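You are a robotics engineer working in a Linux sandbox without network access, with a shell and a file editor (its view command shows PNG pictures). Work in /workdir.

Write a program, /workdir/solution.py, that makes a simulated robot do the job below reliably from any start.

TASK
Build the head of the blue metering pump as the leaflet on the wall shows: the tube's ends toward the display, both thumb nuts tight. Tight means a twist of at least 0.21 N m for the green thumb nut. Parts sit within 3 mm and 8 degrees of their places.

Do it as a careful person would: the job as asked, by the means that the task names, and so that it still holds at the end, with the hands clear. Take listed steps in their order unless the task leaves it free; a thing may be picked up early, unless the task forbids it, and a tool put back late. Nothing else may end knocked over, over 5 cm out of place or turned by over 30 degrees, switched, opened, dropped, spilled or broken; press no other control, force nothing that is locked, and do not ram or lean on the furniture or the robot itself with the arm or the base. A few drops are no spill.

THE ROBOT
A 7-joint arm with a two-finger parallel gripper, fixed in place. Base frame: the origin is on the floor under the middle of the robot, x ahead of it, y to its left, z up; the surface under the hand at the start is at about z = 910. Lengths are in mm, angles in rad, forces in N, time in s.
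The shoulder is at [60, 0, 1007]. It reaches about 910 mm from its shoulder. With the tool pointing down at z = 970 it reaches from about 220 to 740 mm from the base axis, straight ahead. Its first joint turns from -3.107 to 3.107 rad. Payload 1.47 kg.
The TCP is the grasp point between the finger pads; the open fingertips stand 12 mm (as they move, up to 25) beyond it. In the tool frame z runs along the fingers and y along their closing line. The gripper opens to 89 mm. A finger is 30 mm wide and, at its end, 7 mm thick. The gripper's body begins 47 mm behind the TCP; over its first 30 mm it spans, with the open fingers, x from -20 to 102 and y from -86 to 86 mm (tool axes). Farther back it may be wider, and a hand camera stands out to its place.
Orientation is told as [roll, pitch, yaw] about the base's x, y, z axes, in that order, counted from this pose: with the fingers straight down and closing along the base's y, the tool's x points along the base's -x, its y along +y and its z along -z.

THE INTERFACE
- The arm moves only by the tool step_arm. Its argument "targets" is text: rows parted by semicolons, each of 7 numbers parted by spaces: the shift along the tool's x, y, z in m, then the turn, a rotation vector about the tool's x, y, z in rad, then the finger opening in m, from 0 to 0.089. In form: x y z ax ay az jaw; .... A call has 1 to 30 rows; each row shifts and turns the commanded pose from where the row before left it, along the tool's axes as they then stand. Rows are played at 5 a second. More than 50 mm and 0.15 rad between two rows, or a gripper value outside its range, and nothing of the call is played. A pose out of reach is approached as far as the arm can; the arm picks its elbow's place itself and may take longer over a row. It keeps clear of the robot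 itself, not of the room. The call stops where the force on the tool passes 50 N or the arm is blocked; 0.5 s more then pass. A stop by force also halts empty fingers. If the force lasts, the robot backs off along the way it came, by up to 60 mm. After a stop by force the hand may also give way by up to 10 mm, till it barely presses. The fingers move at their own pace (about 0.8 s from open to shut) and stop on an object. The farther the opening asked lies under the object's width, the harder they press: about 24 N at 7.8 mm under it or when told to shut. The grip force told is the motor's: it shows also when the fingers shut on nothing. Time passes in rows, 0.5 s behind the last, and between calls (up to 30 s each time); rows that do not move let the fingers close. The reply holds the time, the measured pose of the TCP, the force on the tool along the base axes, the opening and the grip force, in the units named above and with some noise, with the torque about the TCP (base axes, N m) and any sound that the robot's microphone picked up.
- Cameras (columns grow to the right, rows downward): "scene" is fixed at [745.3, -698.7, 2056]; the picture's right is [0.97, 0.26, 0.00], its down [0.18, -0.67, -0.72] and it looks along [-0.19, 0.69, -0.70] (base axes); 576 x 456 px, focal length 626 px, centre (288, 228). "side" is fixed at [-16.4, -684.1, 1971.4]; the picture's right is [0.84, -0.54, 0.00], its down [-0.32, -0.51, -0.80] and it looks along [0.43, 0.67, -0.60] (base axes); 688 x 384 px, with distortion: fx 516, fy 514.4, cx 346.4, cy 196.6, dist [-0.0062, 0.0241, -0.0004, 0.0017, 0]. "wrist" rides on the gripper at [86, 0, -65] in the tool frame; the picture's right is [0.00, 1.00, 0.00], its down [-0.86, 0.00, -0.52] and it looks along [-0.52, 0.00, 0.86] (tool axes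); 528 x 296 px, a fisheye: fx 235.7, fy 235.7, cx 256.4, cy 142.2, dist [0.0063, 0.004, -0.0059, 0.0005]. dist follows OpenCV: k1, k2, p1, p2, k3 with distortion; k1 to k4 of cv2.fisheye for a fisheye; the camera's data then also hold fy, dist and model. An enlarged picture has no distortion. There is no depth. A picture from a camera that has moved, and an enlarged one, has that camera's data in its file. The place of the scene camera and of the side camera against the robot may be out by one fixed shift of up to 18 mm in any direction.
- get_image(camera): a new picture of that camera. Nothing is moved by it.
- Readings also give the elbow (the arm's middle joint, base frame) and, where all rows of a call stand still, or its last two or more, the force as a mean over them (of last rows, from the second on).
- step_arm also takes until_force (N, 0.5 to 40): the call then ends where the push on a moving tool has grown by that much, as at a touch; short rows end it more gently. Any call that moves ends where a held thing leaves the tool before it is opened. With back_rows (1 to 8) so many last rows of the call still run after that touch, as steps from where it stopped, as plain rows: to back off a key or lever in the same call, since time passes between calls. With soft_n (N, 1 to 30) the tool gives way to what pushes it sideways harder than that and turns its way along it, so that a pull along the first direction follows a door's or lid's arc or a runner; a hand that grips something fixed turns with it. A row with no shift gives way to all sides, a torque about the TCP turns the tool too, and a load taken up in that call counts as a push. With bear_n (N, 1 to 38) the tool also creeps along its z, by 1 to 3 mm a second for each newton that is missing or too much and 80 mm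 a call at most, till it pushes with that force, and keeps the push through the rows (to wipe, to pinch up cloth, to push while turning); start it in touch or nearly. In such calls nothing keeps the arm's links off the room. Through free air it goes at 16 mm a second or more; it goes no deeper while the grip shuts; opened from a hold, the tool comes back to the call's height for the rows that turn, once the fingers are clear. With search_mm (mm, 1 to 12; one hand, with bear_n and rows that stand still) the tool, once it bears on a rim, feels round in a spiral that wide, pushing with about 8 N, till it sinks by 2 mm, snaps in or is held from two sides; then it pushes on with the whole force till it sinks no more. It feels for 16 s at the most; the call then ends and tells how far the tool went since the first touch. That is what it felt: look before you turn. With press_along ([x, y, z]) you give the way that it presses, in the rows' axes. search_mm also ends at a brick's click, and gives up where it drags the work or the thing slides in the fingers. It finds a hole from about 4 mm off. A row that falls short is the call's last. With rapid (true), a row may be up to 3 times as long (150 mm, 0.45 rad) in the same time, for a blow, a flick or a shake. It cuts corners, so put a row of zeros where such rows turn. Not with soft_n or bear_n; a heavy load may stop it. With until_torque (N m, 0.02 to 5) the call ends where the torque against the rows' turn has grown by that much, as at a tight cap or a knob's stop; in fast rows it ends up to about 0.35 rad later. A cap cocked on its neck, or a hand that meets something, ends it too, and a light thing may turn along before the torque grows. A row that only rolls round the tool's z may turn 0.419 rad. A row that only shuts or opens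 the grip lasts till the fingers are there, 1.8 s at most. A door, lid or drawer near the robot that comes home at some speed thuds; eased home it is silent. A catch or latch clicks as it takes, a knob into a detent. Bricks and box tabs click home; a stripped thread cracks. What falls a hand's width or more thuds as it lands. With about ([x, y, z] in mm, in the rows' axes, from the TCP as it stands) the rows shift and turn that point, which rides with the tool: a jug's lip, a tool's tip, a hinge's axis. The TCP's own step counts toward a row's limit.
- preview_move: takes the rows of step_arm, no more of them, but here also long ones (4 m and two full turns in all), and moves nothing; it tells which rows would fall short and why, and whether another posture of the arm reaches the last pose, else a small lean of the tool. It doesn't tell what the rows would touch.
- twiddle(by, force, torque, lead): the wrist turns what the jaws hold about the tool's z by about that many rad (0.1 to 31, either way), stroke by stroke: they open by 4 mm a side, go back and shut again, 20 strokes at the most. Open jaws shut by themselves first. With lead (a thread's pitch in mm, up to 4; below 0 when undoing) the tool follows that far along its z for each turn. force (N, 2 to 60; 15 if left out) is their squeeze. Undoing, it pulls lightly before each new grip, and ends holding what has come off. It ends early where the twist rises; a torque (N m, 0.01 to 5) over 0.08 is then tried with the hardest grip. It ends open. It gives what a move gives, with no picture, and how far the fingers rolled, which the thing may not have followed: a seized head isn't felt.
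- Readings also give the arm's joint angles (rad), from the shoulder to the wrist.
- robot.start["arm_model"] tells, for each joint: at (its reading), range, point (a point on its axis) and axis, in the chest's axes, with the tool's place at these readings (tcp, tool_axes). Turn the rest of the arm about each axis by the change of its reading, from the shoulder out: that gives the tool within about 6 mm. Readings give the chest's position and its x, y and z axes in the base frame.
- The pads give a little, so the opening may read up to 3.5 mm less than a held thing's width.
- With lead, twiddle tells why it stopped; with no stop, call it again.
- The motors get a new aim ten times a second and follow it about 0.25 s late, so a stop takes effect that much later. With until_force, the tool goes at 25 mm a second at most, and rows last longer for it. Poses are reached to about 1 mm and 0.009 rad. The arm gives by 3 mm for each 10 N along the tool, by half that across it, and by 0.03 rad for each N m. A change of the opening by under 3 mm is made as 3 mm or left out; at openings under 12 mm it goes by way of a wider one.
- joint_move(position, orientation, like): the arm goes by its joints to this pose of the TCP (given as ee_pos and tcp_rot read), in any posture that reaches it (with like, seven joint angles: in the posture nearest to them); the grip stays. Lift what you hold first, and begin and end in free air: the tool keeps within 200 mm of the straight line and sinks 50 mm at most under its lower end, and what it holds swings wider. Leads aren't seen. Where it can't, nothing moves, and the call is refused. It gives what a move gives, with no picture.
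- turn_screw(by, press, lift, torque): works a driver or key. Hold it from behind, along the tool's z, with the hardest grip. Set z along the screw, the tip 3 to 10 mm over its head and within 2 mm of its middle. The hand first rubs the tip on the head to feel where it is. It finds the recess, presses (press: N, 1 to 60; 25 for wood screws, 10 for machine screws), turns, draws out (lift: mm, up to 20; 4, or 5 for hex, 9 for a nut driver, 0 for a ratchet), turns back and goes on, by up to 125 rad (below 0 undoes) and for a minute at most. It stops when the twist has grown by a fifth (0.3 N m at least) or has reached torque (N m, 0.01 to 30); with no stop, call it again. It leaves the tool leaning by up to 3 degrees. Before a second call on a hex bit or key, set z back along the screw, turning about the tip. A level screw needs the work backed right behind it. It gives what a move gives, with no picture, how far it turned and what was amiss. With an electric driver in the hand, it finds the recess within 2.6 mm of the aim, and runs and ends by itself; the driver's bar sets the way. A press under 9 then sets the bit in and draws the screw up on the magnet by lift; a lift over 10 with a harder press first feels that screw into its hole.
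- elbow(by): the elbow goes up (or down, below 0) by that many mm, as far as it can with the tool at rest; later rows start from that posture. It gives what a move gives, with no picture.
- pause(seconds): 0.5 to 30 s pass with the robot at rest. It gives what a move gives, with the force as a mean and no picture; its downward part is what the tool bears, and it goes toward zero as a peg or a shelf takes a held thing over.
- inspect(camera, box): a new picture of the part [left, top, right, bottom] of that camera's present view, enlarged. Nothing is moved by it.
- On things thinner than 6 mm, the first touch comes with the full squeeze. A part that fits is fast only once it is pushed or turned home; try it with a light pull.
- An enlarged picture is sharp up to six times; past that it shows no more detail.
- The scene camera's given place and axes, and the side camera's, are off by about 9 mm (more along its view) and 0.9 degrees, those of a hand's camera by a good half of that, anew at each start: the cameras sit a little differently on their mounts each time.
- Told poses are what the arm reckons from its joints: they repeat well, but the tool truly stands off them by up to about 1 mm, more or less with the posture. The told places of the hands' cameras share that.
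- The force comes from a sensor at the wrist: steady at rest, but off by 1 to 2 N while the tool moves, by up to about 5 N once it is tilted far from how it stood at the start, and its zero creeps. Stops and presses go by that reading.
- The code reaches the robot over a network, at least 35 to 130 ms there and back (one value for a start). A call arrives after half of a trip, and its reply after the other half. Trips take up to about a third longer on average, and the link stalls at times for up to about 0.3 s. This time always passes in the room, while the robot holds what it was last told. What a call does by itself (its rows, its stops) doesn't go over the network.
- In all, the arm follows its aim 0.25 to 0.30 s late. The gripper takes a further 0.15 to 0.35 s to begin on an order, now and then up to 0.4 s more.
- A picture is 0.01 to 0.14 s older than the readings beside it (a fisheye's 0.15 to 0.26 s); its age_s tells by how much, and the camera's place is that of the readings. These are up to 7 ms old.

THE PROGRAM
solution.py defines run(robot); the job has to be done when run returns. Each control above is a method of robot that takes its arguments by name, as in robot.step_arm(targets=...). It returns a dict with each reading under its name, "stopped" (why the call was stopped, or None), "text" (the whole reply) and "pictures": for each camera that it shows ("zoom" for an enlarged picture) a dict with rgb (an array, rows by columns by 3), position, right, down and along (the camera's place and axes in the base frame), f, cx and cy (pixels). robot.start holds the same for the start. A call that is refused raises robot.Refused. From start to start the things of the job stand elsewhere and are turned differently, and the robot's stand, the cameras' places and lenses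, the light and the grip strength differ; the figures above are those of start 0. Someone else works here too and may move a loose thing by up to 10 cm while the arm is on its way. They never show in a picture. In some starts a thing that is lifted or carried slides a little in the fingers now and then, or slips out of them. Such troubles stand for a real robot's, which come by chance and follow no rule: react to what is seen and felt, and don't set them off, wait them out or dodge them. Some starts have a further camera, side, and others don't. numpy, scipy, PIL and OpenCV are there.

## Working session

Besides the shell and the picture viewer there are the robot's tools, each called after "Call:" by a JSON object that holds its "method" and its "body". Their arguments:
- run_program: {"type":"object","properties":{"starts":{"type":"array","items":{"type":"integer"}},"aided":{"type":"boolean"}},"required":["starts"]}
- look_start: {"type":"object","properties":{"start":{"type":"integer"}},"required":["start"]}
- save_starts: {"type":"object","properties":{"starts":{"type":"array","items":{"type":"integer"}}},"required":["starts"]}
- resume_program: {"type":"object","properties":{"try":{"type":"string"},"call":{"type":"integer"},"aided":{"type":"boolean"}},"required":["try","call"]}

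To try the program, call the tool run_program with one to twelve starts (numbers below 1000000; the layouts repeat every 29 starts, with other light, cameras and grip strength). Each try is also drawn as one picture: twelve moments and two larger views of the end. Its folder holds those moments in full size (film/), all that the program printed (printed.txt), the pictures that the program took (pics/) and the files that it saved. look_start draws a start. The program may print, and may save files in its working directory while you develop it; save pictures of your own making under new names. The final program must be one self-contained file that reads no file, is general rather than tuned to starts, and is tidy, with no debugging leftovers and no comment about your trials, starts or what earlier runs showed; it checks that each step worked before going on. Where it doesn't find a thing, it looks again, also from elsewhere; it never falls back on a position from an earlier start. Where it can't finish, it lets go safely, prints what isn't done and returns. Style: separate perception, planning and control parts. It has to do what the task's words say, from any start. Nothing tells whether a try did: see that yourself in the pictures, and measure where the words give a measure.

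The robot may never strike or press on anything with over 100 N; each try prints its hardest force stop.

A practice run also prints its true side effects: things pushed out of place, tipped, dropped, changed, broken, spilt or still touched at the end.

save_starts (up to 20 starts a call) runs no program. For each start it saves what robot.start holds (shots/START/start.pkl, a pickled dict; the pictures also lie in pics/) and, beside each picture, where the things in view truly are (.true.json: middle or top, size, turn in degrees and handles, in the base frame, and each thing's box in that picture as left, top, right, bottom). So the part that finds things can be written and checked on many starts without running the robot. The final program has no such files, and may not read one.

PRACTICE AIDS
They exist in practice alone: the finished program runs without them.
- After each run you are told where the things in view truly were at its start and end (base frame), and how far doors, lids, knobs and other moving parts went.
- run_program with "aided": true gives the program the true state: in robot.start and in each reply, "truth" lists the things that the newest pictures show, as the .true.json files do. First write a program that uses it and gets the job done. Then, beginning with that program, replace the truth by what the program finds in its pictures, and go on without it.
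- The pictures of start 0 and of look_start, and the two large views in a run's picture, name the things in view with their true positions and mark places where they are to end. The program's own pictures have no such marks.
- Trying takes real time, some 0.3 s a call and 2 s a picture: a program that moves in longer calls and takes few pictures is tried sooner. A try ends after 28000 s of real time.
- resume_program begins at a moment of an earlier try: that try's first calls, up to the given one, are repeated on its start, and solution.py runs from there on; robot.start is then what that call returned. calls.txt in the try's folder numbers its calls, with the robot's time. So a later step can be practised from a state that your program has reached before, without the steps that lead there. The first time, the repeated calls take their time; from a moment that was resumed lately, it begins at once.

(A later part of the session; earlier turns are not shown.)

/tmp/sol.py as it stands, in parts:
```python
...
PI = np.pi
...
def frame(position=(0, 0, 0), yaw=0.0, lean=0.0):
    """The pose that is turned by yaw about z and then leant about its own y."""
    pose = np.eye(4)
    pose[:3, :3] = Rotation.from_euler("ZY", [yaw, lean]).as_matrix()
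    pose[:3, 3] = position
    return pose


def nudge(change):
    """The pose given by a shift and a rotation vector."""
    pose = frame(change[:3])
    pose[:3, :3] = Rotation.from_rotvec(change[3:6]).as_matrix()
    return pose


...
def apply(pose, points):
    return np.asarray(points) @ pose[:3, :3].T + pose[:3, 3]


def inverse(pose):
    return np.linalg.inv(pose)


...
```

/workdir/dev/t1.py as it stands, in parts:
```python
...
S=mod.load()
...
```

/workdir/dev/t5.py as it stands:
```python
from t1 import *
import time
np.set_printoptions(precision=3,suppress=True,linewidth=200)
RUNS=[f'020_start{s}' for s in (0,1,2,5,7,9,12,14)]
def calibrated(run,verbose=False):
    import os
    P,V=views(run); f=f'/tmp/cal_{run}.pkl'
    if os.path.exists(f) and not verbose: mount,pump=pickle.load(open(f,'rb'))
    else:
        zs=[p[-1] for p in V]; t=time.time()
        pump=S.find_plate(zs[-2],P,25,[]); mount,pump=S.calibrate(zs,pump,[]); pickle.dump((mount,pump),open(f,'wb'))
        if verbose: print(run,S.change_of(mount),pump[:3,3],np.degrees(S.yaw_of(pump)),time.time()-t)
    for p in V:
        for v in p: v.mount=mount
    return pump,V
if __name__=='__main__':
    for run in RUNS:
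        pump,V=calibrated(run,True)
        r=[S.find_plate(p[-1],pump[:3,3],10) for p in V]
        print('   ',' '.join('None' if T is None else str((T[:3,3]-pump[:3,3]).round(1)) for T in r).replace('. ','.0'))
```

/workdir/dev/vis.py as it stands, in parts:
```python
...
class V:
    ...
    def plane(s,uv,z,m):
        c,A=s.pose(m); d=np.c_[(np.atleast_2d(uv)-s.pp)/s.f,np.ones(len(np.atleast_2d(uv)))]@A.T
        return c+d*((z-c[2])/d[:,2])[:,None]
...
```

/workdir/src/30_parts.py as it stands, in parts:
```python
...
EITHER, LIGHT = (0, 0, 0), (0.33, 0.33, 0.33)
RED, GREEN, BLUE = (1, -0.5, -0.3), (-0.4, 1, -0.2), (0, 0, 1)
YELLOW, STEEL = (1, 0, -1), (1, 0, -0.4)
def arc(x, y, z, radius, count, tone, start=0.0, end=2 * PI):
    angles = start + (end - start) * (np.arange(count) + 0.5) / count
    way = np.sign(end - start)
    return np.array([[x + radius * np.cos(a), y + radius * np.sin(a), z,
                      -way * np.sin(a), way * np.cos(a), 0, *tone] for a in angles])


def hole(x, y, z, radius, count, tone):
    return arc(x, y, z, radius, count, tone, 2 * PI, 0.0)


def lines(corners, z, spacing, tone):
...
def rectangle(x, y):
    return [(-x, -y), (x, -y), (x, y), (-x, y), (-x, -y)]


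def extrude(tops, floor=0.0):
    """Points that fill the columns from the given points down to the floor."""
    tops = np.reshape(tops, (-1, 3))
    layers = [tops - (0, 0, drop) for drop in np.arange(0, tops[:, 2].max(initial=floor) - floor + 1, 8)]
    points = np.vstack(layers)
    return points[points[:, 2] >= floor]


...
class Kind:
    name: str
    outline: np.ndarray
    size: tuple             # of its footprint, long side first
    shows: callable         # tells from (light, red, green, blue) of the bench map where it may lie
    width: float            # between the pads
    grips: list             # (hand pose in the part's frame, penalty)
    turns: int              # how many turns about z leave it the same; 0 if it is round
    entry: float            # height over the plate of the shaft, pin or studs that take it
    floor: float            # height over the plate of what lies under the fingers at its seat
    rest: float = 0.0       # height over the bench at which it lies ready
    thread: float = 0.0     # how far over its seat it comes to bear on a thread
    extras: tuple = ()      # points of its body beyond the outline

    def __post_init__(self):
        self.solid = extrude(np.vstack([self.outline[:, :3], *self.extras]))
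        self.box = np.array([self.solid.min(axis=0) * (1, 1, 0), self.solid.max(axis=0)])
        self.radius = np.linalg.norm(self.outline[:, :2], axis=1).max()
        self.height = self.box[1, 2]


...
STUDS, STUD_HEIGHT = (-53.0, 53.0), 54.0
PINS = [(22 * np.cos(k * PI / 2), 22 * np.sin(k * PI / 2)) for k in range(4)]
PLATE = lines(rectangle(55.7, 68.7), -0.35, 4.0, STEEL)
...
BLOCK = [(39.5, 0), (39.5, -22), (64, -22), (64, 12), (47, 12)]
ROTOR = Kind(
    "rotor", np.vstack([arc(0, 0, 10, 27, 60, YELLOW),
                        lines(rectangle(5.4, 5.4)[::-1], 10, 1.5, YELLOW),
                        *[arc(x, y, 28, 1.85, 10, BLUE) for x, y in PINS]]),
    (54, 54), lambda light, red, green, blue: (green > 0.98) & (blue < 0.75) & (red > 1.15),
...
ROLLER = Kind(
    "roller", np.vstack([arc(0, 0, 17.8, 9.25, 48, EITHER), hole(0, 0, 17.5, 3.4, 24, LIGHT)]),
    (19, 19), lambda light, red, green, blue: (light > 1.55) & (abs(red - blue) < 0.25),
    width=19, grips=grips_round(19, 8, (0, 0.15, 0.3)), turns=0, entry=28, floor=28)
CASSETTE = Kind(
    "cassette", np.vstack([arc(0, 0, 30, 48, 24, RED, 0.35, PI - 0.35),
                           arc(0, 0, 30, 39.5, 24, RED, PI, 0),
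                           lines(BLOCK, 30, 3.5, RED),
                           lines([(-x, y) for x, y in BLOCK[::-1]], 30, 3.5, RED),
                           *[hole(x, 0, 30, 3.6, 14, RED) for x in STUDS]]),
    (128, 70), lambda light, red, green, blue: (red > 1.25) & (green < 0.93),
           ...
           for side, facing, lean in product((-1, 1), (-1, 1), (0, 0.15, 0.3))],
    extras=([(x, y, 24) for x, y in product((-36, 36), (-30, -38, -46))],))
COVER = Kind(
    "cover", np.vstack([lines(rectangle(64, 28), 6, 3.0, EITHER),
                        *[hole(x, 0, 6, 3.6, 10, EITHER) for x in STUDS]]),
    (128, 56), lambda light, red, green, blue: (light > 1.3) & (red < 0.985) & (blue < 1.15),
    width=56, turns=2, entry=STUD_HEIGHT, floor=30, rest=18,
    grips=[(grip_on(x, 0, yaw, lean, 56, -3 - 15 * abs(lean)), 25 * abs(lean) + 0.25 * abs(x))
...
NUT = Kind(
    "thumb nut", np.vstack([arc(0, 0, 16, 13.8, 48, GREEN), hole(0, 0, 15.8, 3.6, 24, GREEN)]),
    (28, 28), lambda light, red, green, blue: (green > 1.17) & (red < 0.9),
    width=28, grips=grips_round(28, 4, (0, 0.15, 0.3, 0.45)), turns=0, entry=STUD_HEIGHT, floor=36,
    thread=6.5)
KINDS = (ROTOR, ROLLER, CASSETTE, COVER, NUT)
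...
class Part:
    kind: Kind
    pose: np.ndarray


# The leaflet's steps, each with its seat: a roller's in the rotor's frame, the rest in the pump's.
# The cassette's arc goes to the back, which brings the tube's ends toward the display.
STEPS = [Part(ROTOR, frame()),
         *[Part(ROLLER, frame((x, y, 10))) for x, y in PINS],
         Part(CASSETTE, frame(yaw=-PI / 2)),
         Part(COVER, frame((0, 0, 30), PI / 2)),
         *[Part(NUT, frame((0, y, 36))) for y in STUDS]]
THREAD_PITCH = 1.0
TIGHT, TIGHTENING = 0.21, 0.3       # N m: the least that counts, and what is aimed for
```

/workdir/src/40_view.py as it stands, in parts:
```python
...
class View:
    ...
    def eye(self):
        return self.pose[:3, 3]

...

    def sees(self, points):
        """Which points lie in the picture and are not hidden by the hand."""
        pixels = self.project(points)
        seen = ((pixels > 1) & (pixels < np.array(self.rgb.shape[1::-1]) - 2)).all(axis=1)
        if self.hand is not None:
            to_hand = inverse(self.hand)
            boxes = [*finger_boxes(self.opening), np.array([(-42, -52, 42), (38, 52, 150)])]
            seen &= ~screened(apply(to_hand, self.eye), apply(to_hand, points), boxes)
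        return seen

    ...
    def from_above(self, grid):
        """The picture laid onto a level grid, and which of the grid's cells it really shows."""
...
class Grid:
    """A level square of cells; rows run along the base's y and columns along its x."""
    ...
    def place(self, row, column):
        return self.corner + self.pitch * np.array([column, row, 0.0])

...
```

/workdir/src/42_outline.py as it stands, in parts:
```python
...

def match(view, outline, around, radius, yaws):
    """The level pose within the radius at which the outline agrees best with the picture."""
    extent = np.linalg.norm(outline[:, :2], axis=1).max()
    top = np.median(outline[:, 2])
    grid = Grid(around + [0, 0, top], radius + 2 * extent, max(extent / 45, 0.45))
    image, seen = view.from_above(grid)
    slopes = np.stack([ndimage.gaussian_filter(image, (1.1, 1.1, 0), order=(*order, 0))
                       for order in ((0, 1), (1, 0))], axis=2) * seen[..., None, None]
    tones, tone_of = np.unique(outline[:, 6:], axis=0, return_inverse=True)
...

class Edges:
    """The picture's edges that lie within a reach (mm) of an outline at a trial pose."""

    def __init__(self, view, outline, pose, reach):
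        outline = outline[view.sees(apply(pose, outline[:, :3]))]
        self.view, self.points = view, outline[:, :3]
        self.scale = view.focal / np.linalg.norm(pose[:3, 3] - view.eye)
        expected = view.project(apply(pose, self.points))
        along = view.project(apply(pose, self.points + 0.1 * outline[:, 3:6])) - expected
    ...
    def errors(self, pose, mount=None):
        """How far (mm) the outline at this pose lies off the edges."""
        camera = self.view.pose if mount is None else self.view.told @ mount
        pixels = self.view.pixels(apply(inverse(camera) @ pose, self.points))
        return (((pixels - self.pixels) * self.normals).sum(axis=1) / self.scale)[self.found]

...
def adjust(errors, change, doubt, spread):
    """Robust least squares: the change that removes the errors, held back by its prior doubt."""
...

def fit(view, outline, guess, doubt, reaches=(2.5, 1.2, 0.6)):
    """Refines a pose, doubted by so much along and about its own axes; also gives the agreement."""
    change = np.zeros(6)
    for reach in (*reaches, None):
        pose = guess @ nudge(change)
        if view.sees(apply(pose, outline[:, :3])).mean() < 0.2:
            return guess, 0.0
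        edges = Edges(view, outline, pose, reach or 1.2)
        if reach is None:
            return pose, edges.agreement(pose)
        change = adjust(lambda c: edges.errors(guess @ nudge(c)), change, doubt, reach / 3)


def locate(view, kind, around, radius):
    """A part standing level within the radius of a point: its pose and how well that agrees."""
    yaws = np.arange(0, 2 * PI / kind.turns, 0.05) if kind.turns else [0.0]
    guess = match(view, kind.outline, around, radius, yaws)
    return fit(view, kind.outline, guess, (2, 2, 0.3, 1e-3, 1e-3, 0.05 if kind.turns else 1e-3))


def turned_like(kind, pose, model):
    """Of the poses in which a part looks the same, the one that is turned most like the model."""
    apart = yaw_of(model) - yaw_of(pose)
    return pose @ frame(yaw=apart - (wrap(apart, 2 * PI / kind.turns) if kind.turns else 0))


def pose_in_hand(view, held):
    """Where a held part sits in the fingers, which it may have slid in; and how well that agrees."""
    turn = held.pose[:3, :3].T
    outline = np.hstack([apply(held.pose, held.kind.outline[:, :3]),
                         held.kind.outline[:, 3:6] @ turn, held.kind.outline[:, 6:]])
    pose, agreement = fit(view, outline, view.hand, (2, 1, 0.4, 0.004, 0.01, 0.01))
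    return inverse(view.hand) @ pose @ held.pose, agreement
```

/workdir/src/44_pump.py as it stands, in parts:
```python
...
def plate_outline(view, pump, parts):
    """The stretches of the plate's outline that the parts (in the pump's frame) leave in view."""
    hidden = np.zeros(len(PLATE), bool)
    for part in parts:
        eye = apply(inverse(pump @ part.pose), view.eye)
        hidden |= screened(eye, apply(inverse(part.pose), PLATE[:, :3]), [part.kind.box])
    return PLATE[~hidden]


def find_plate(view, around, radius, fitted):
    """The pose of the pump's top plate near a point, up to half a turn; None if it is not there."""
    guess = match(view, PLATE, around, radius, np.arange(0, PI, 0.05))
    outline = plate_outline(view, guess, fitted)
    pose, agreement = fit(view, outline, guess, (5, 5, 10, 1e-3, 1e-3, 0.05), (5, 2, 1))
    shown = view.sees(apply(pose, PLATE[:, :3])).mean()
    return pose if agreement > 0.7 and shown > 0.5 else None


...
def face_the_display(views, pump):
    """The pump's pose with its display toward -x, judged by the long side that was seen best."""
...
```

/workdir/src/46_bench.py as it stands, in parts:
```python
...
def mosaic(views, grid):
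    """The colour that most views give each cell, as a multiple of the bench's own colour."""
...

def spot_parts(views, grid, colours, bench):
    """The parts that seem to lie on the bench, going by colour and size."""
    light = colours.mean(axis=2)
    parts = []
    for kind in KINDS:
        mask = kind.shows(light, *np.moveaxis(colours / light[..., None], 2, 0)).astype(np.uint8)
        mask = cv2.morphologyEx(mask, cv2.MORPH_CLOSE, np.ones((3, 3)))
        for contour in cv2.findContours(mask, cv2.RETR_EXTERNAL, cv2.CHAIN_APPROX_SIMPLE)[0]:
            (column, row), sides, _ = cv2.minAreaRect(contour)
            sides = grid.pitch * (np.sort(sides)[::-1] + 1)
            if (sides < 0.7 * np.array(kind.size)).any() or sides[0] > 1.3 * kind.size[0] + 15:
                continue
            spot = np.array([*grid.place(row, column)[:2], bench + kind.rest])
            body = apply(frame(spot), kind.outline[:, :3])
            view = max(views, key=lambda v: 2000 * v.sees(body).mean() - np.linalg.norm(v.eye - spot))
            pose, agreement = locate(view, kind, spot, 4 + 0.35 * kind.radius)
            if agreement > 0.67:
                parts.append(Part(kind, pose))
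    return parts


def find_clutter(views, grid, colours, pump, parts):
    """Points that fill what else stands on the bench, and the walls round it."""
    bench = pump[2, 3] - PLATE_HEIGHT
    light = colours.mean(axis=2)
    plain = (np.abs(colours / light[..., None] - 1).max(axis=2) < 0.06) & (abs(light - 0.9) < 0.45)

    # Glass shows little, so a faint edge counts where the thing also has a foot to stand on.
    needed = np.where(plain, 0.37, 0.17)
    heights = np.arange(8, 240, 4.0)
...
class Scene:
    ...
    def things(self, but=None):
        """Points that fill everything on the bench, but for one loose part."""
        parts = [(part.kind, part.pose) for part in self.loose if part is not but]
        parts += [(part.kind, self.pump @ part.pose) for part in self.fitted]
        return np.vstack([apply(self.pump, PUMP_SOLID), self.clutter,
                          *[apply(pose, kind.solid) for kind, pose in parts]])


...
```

View /workdir/dev/m.png

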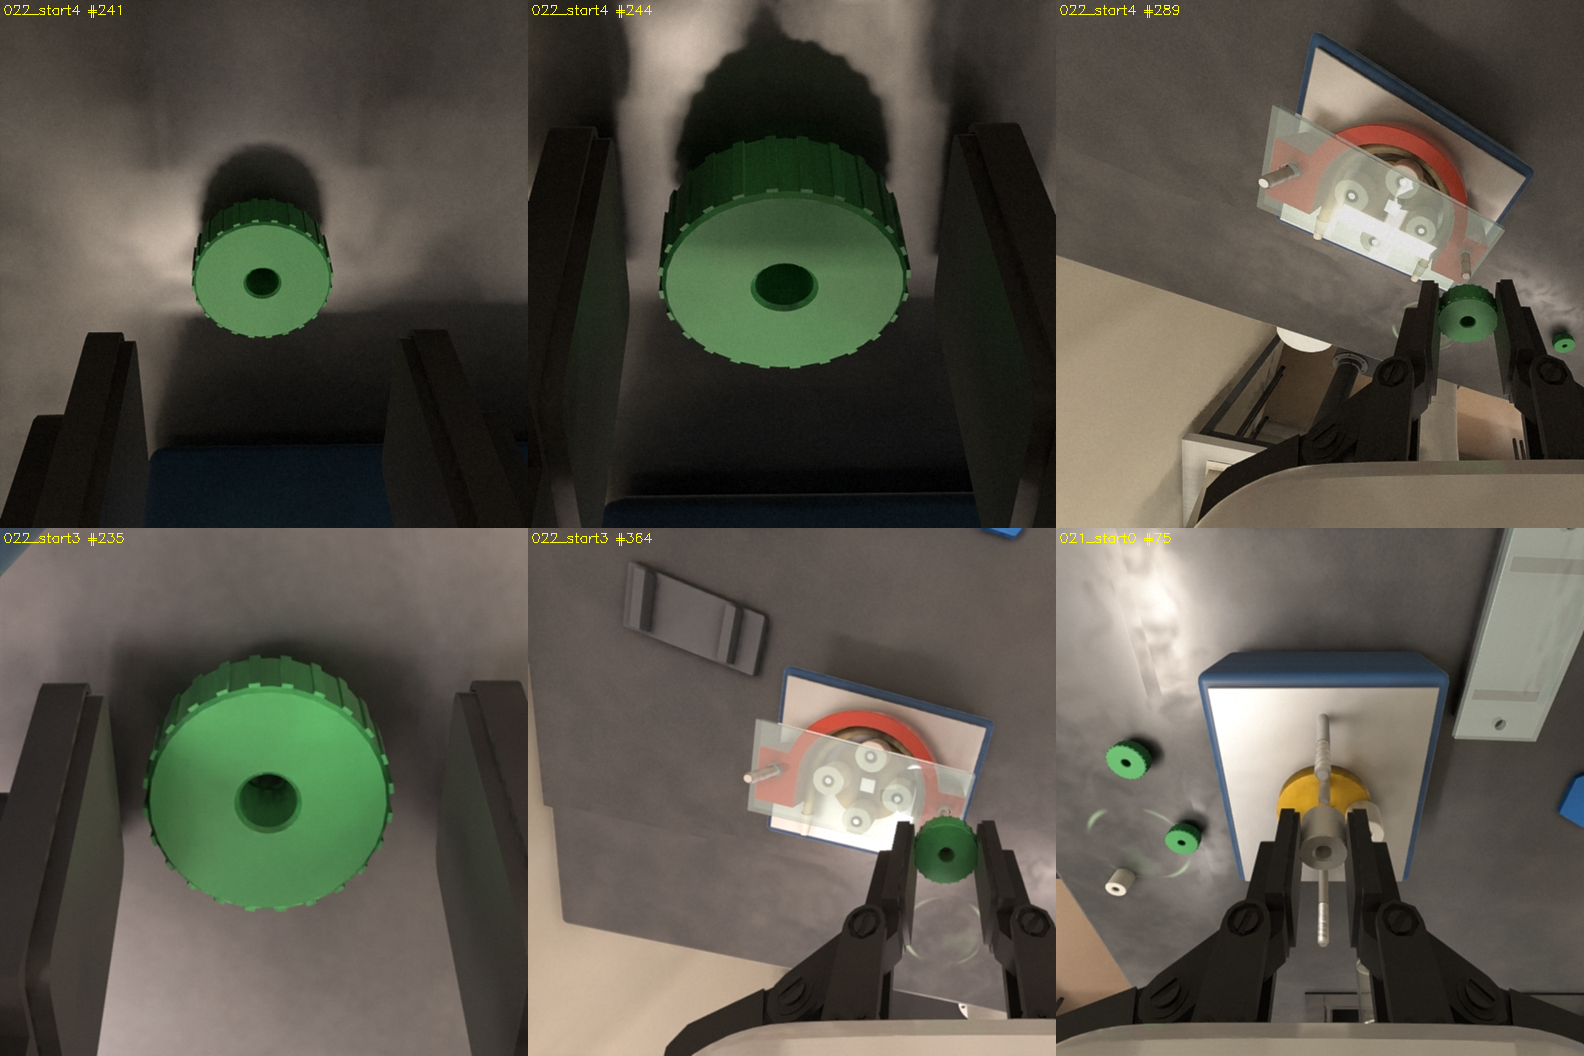

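```bash
cd /workdir && cp -r src /tmp/src_v1 && python3 - <<'EOF'
def sub(f,a,b):
    s=open(f).read(); assert s.count(a)==1,(f,a,s.count(a)); open(f,'w').write(s.replace(a,b))
f='src/30_parts.py'
sub(f,'''def extrude(''','''def placed(outline, pose):
    return np.hstack([apply(pose, outline[:, :3]), outline[:, 3:6] @ pose[:3, :3].T, outline[:, 6:]])


def flat(*pieces):
    """The outline of a part that is known by its top face, the same for every eye."""
    outline = np.vstack(pieces)
    return lambda eye: outline


def drum(radius, height, bore, tone, bore_tone):
    """The outline of a bored cylinder with broken edges, for an eye in the cylinder's frame."""
    def outline(eye):
        end = frame((0, 0, height), 0, PI) if eye[2] < height / 2 else frame()
        x, y, z = apply(end, eye)
        near, half = np.arctan2(y, x), np.arccos(radius / max(np.hypot(x, y), radius))
        pieces = [arc(0, 0, height - 0.4, radius - 0.2, 28, tone, near + half, near + 2 * PI - half)]
        if half > 0.3:
            pieces.append(arc(0, 0, 0.4, radius - 0.2, 20, tone, near - half, near + half))
            pieces += [[radius * np.cos(near + way * half), radius * np.sin(near + way * half),
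                        share * height, 0, 0, way, *tone]
                       for way, share in product((-1, 1), np.linspace(0.15, 0.85, 7))]
        if z - height > 0.3 * np.hypot(x, y):
            pieces.append(hole(0, 0, height - 0.25, bore, 20, bore_tone))
        return placed(np.vstack(pieces), end)
    return outline


def extrude(''')
sub(f,"    outline: np.ndarray\n","    outline: callable       # gives it for an eye in the part's frame\n")
sub(f,'''    extras: tuple = ()      # points of its body beyond the outline

    def __post_init__(self):
        self.solid = extrude(np.vstack([self.outline[:, :3], *self.extras]))
        self.box = np.array([self.solid.min(axis=0) * (1, 1, 0), self.solid.max(axis=0)])
        self.radius = np.linalg.norm(self.outline[:, :2], axis=1).max()
        self.height = self.box[1, 2]
''','''    boxes: tuple = ()       # that hold its body, where one box round it would be too coarse

    def __post_init__(self):
        top = self.outline(np.array([0, 0, 1e3]))[:, :3]
        self.height = np.ceil(top[:, 2].max())
        self.radius = np.linalg.norm(top[:, :2], axis=1).max()
        self.solid = extrude(np.vstack([top, *[high for _, high in self.boxes]]))
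        self.boxes = np.array(self.boxes or [(top.min(axis=0) * (1, 1, 0), top.max(axis=0))], float)
''')
sub(f,'''"rotor", np.vstack([arc(0, 0, 10, 27, 60, YELLOW),
                        lines(rectangle(5.4, 5.4)[::-1], 10, 1.5, YELLOW),
                        *[arc(x, y, 28, 1.85, 10, BLUE) for x, y in PINS]]),''','''"rotor", flat(arc(0, 0, 10, 27, 60, YELLOW), lines(rectangle(5.4, 5.4)[::-1], 10, 1.5, YELLOW),
                  *[arc(x, y, 28, 1.85, 10, BLUE) for x, y in PINS]),''')
sub(f,'np.vstack([arc(0, 0, 17.8, 9.25, 48, EITHER), hole(0, 0, 17.5, 3.4, 24, LIGHT)])','drum(9.5, 18, 3.2, EITHER, LIGHT)')
sub(f,'''np.vstack([arc(0, 0, 30, 48, 24, RED, 0.35, PI - 0.35),
                           arc(0, 0, 30, 39.5, 24, RED, PI, 0),
                           lines(BLOCK, 30, 3.5, RED),
                           lines([(-x, y) for x, y in BLOCK[::-1]], 30, 3.5, RED),
                           *[hole(x, 0, 30, 3.6, 14, RED) for x in STUDS]]),''','''flat(arc(0, 0, 30, 48, 24, RED, 0.35, PI - 0.35),
                     arc(0, 0, 30, 39.5, 24, RED, PI, 0),
                     lines(BLOCK, 30, 3.5, RED),
                     lines([(-x, y) for x, y in BLOCK[::-1]], 30, 3.5, RED),
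                     *[hole(x, 0, 30, 3.6, 14, RED) for x in STUDS]),''')
sub(f,"    extras=([(x, y, 24) for x, y in product((-36, 36), (-30, -38, -46))],))","""    boxes=[((-64, -22, 0), (-32, 12, 30)), ((32, -22, 0), (64, 12, 30)),
           ((-47, 12, 0), (47, 30, 30)), ((-37, 30, 0), (37, 48, 30)),
           ((-32, -22, 14), (-40, -46, 24)), ((32, -22, 14), (40, -46, 24))])""")
sub(f,'''np.vstack([lines(rectangle(64, 28), 6, 3.0, EITHER),
                        *[hole(x, 0, 6, 3.6, 10, EITHER) for x in STUDS]]),''','''flat(lines(rectangle(64, 28), 6, 3.0, EITHER),
                  *[hole(x, 0, 6, 3.6, 10, EITHER) for x in STUDS]),''')
sub(f,'np.vstack([arc(0, 0, 16, 13.8, 48, GREEN), hole(0, 0, 15.8, 3.6, 24, GREEN)])','drum(13.95, 16, 3.35, GREEN, GREEN)')
sub(f,'''    kind: Kind
    pose: np.ndarray
''','''    kind: Kind
    pose: np.ndarray

    @property
    def middle(self):
        return apply(self.pose, (0, 0, self.kind.height / 2))

    @property
    def upright(self):
        return self.pose[2, 2] > 0.9

    def moved(self, motion):
        return Part(self.kind, motion @ self.pose)

    def outline(self, eye):
        return placed(self.kind.outline(apply(inverse(self.pose), eye)), self.pose)
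''')
# simpler: the body is a list of boxes, the solid their vertical edges and the outline
sub(f,'''        self.solid = extrude(np.vstack([top, *[high for _, high in self.boxes]]))
''','''        self.solid = extrude(np.vstack([top, *self.extras]))
''')
sub(f,"    boxes: tuple = ()       # that","    extras: tuple = ()      # points of its body beyond the outline\n    boxes: tuple = ()       # that")
sub(f,"""    boxes=[((-64""","""    extras=[(x, y, 24) for x, y in product((-36, 36), (-30, -38, -46))],
    boxes=[((-64""")
sub(f,"((-32, -22, 14), (-40, -46, 24)), ((32, -22, 14), (40, -46, 24))","((-40, -46, 14), (-32, -22, 24)), ((32, -46, 14), (40, -22, 24))")
EOF
python3 - <<'EOF'
s=open('/workdir/src/42_outline.py').read()
a=s.index('def match('); b=s.index('class Edges')
s=s[:a]+'''def match(view, outlines, radius):
    """Which of the outlines agrees best with the picture, and under what level shift."""
    points = outlines[0][:, :3]
    extent = np.linalg.norm(points - points.mean(axis=0), axis=1).max()
    grid = Grid((*points.mean(axis=0)[:2], np.median(points[:, 2])), radius + 2.5 * extent,
                max(extent / 45, 0.45))
    image, seen = view.from_above(grid)
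    slopes = np.stack([ndimage.gaussian_filter(image, (1.1, 1.1, 0), order=(*order, 0))
                       for order in ((0, 1), (1, 0))], axis=2) * seen[..., None, None]
    tones = np.unique(np.vstack(outlines)[:, 6:], axis=0)
    fields = np.stack([slopes @ (tone if tone.any() else LIGHT) for tone in tones])
    fields /= np.linalg.norm(fields, axis=-1, keepdims=True) + 1.5
    span = int(radius / grid.pitch)
    windows = np.lib.stride_tricks.sliding_window_view(
        fields.astype(np.float32), (2 * span + 1, 2 * span + 1), axis=(1, 2))
    best = (-np.inf, None, None)
    for index, outline in enumerate(outlines):
        level = view.onto_level(outline[:, :3], grid.middle[2])
        along = view.onto_level(outline[:, :3] + 0.1 * outline[:, 3:6], grid.middle[2]) - level
        left = along[:, [1, 0]] * [-1, 1] / (np.linalg.norm(along, axis=1, keepdims=True) + 1e-9)
        cells = np.clip(grid.cells(level) - span, 0, grid.size - 2 * span - 1)
        tone_of = np.abs(outline[:, None, 6:] - tones).sum(axis=2).argmin(axis=1)
        agreement = np.einsum("nkij,nk->nij", windows[tone_of, cells[:, 1], cells[:, 0]],
                              left.astype(np.float32))
        either = ~outline[:, 6:].any(axis=1)
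        agreement[either] = np.abs(agreement[either])
        score = agreement.mean(axis=0)
        row, column = np.unravel_index(score.argmax(), score.shape)
        if score[row, column] > best[0]:
            best = (score[row, column], index, frame(grid.pitch * np.array([column - span, row - span, 0])))
    return best[1:]


'''+s[b:]
a=s.index('def fit(')
s=s[:a]+'''def fit(view, outline, guess, doubt, reaches=(2.5, 1.2, 0.6)):
    """Refines a pose, doubted by so much along and about its own axes; also gives the agreement."""
    change = np.zeros(6)
    for reach in (*reaches, None):
        pose = guess @ nudge(change)
        if view.sees(apply(pose, outline[:, :3])).sum() < max(0.2 * len(outline), 8):
            return guess, 0.0
        edges = Edges(view, outline, pose, reach or 1.2)
        if reach is None:
            return pose, edges.agreement(pose)
        change = adjust(lambda c: edges.errors(guess @ nudge(c)), change, doubt, reach / 3)


def refine(view, part, doubt, axes=None, reaches=(2.5, 1.2, 0.6)):
    """Fits a part whose pose is doubted in the given axes (else level ones through its middle)."""
    axes = frame(part.middle) if axes is None else axes
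    pose, agreement = fit(view, placed(part.outline(view.eye), inverse(axes)), axes, doubt, reaches)
    return part.moved(pose @ inverse(axes)), agreement


def locate(view, part, radius):
    """Finds a part that may have been turned, and shifted by up to the radius, where it lies."""
    turns = part.kind.turns if part.upright else 2
    yaws = np.arange(-PI / turns, PI / turns, 0.05) if turns else [0.0]
    trials = [part.moved(frame(part.middle, yaw) @ frame(-part.middle)) for yaw in yaws]
    index, shift = match(view, [trial.outline(view.eye) for trial in trials], radius)
    return refine(view, trials[index].moved(shift), (2, 2, 0.4, 1e-3, 1e-3, 0.05 if turns else 1e-3))


def find_in_hand(view, held):
    """Finds a part (in the hand frame) where it sits in the fingers, which it may have slid in."""
    part = held.moved(view.hand)
    found, agreement = refine(view, part, (1.5, 1, 0.4, 0.004, 0.01, 0.01), view.hand)
    if agreement < 0.8:
        trials = [part.moved(view.hand @ frame((0, 0, -18), 0, tilt) @ frame((0, 0, 18 - slide)) @ inverse(view.hand))
                  for tilt, slide in product(np.arange(-0.3, 0.31, 0.05), (-4, 0, 4, 8, 12))]
        index, shift = match(view, [trial.outline(view.eye) for trial in trials], 12)
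        slid, better = refine(view, trials[index].moved(shift), (5, 2, 5, 0.004, 0.1, 0.01), view.hand)
        if better > agreement + 0.12:
            found, agreement = slid, better
    return found.moved(inverse(view.hand)), agreement


'''
open('/workdir/src/42_outline.py','w').write(s)
def sub(f,a,b):
    s=open(f).read(); assert s.count(a)==1,(f,a,s.count(a)); open(f,'w').write(s.replace(a,b))
sub('/workdir/src/40_view.py','''    def sees(''','''    def onto_level(self, points, height):
        """Where the lines of sight through the points meet a level plane."""
        sight = points - self.eye
        return self.eye + sight * (height - self.eye[2]) / sight[:, 2:]

    def sees(''')
f='/workdir/src/44_pump.py'
sub(f,"[part.kind.box])","part.kind.boxes)")
sub(f,"    guess = match(view, PLATE, around, radius, np.arange(0, PI, 0.05))\n","""    trials = [frame(around, yaw) for yaw in np.arange(0, PI, 0.05)]
    index, shift = match(view, [placed(PLATE, trial) for trial in trials], radius)
    guess = shift @ trials[index]
""")
f='/workdir/src/46_bench.py'
s=open(f).read(); a=s.index("            sides = grid.pitch * (np.sort"); b=s.index("def find_clutter")
s=s[:a]+'''            sides = grid.pitch * (np.sort(sides)[::-1] + 1)
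            if (sides < 0.6 * np.array(kind.size)).any() or sides[0] > 1.3 * kind.size[0] + 15:
                continue
            spot = frame((*grid.place(row, column)[:2], bench))
            part, agreement = identify(views, kind, spot)
            if agreement > 0.6:
                parts.append(part)
    return parts


'''+s[b:]
s=s.replace('''def spot_parts(''','''def identify(views, kind, spot):
    """The way of lying at a spot that the three nearest views agree with best, and how well."""
    body = apply(spot, kind.solid)
    views = sorted(views, key=lambda v: np.linalg.norm(v.eye - spot[:3, 3]) - 2000 * v.sees(body).mean())
    rated = []
    for lie in kind.lies:
        part, _ = locate(views[0], Part(kind, spot @ lie), 4 + 0.35 * kind.radius)
        turning = 0.03 if kind.turns or not part.upright else 1e-3
        agreements = [refine(view, part, (1.5, 1.5, 0.4, 1e-3, 1e-3, turning))[1] for view in views[:3]]
        rated.append((part, np.mean(agreements)))
    return max(rated, key=lambda entry: entry[1])


def spot_parts(''')
open(f,'w').write(s)
f='/workdir/src/30_parts.py'
sub(f,"    rest: float = 0.0       # height over the bench at which it lies ready\n","    lies: tuple = (np.eye(4),)      # the poses in which it may lie over a spot of the bench\n")
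sub(f,"floor=30, rest=18,","floor=30, lies=(frame((0, 0, 18)), frame()),")
sub(f,"turns=0, entry=28, floor=28)","turns=0, entry=28, floor=28,\n    lies=(frame(), frame((-9, 0, 9.5), 0, PI / 2)))")
sub(f,"    thread=6.5)","    lies=(frame(), frame((-8, 0, 13.7), 0, PI / 2)), thread=6.5)")
EOF
cd dev && cat > t8.py <<'EOF'
from t5 import *
from truth import things
ident=S.identify
for run in RUNS:
    pump,V=calibrated(run); W=[p[0] for p in V[:9]]
    pump=S.face_the_display([p[1] for p in V[:9]],pump); bench=pump[2,3]-68
    grid=S.Grid((*pump[:2,3],bench+18),440,2.); colours=S.mosaic(W,grid)
    T=things(int(run.split('start')[1])); o=[[],[]]
    def spy(views,kind,spot):
        part,ag=ident(views,kind,spot)
        d=min([np.hypot(*(np.array(t['centre'][:2])-part.middle[:2])) for t in T if kind.name in t['name'] and 'rest' not in t['name']]+[999])
        if d<20: o[0].append(f"{kind.name[:3]} {ag:.2f}/{d:.1f}{'' if part.upright else ' LYING'}"+(f" z{part.pose[2,3]:.0f}" if kind is S.COVER else ''))
        elif ag>0.4: o[1].append(f"{kind.name[:3]} {ag:.2f}{'' if part.upright else 'L'}")
        return part,ag
    S.identify=spy; t=time.time(); S.spot_parts(W,grid,colours,bench); print(run,', '.join(o[0]),'| false:',', '.join(o[1]),'%.1fs'%(time.time()-t))
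EOF
python3 t8.py
```

```text
020_start0 rot 0.89/1.6, rol 0.72/1.9, rol 0.92/0.9, rol 0.74/1.6, rol 1.00/1.2, cas 0.93/0.5, cov 0.99/0.8 z927, thu 0.97/1.6, thu 0.92/1.2 | false:  2.7s
020_start1 rot 0.93/0.4, rol 0.94/0.6, rol 0.90/0.3, rol 0.96/1.0, rol 0.89/0.1, cas 1.00/0.9, cov 0.96/0.9 z928, thu 0.86/0.2, thu 0.85/0.2 | false: rol 0.46L 4.1s
020_start2 rot 0.86/1.0, rol 0.95/1.3, rol 0.95/0.8, rol 0.91/0.7, rol 0.91/0.8, cas 0.95/1.0, cov 0.97/1.5 z928, thu 1.00/0.8, thu 0.86/0.3 | false: rol 0.45L 3.6s
020_start5 rot 0.96/0.9, rol 1.00/0.7, rol 0.85/0.5, rol 0.93/0.2, rol 0.85/0.8, cas 0.98/1.0, cov 0.97/0.7 z928, thu 0.92/0.3, thu 0.94/0.5 | false: cov 0.40 3.1s
020_start7 rot 0.96/1.4, rol 0.92/0.4, rol 0.93/0.8, rol 0.85/0.6, rol 1.00/1.1, cas 0.98/1.1, cov 0.98/0.4 z928, thu 0.87/0.6, thu 0.87/0.3 | false: rol 0.72L, cov 0.40 3.7s
020_start9 rot 0.97/0.7, rol 0.89/1.3, rol 0.93/0.6, rol 0.91/0.6, rol 0.72/0.3, cas 0.99/1.1, cov 0.96/1.8 z928, thu 0.85/1.2, thu 0.83/0.7 | false:  3.0s
020_start12 rot 0.94/0.8, rol 0.97/1.3, rol 0.92/0.3, rol 0.95/0.5, rol 1.00/0.5, cas 0.98/0.9, cov 0.97/1.4 z928, thu 0.80/0.2, thu 0.87/0.5 | false: rol 0.44 3.2s
020_start14 rot 0.97/0.7, rol 0.91/0.1, rol 0.83/0.6, rol 0.83/0.5, rol 0.91/0.7, cas 0.96/1.2, cov 0.93/0.8 z928, thu 0.80/0.3, thu 0.85/0.8 | false: rol 0.46L 3.3s
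```

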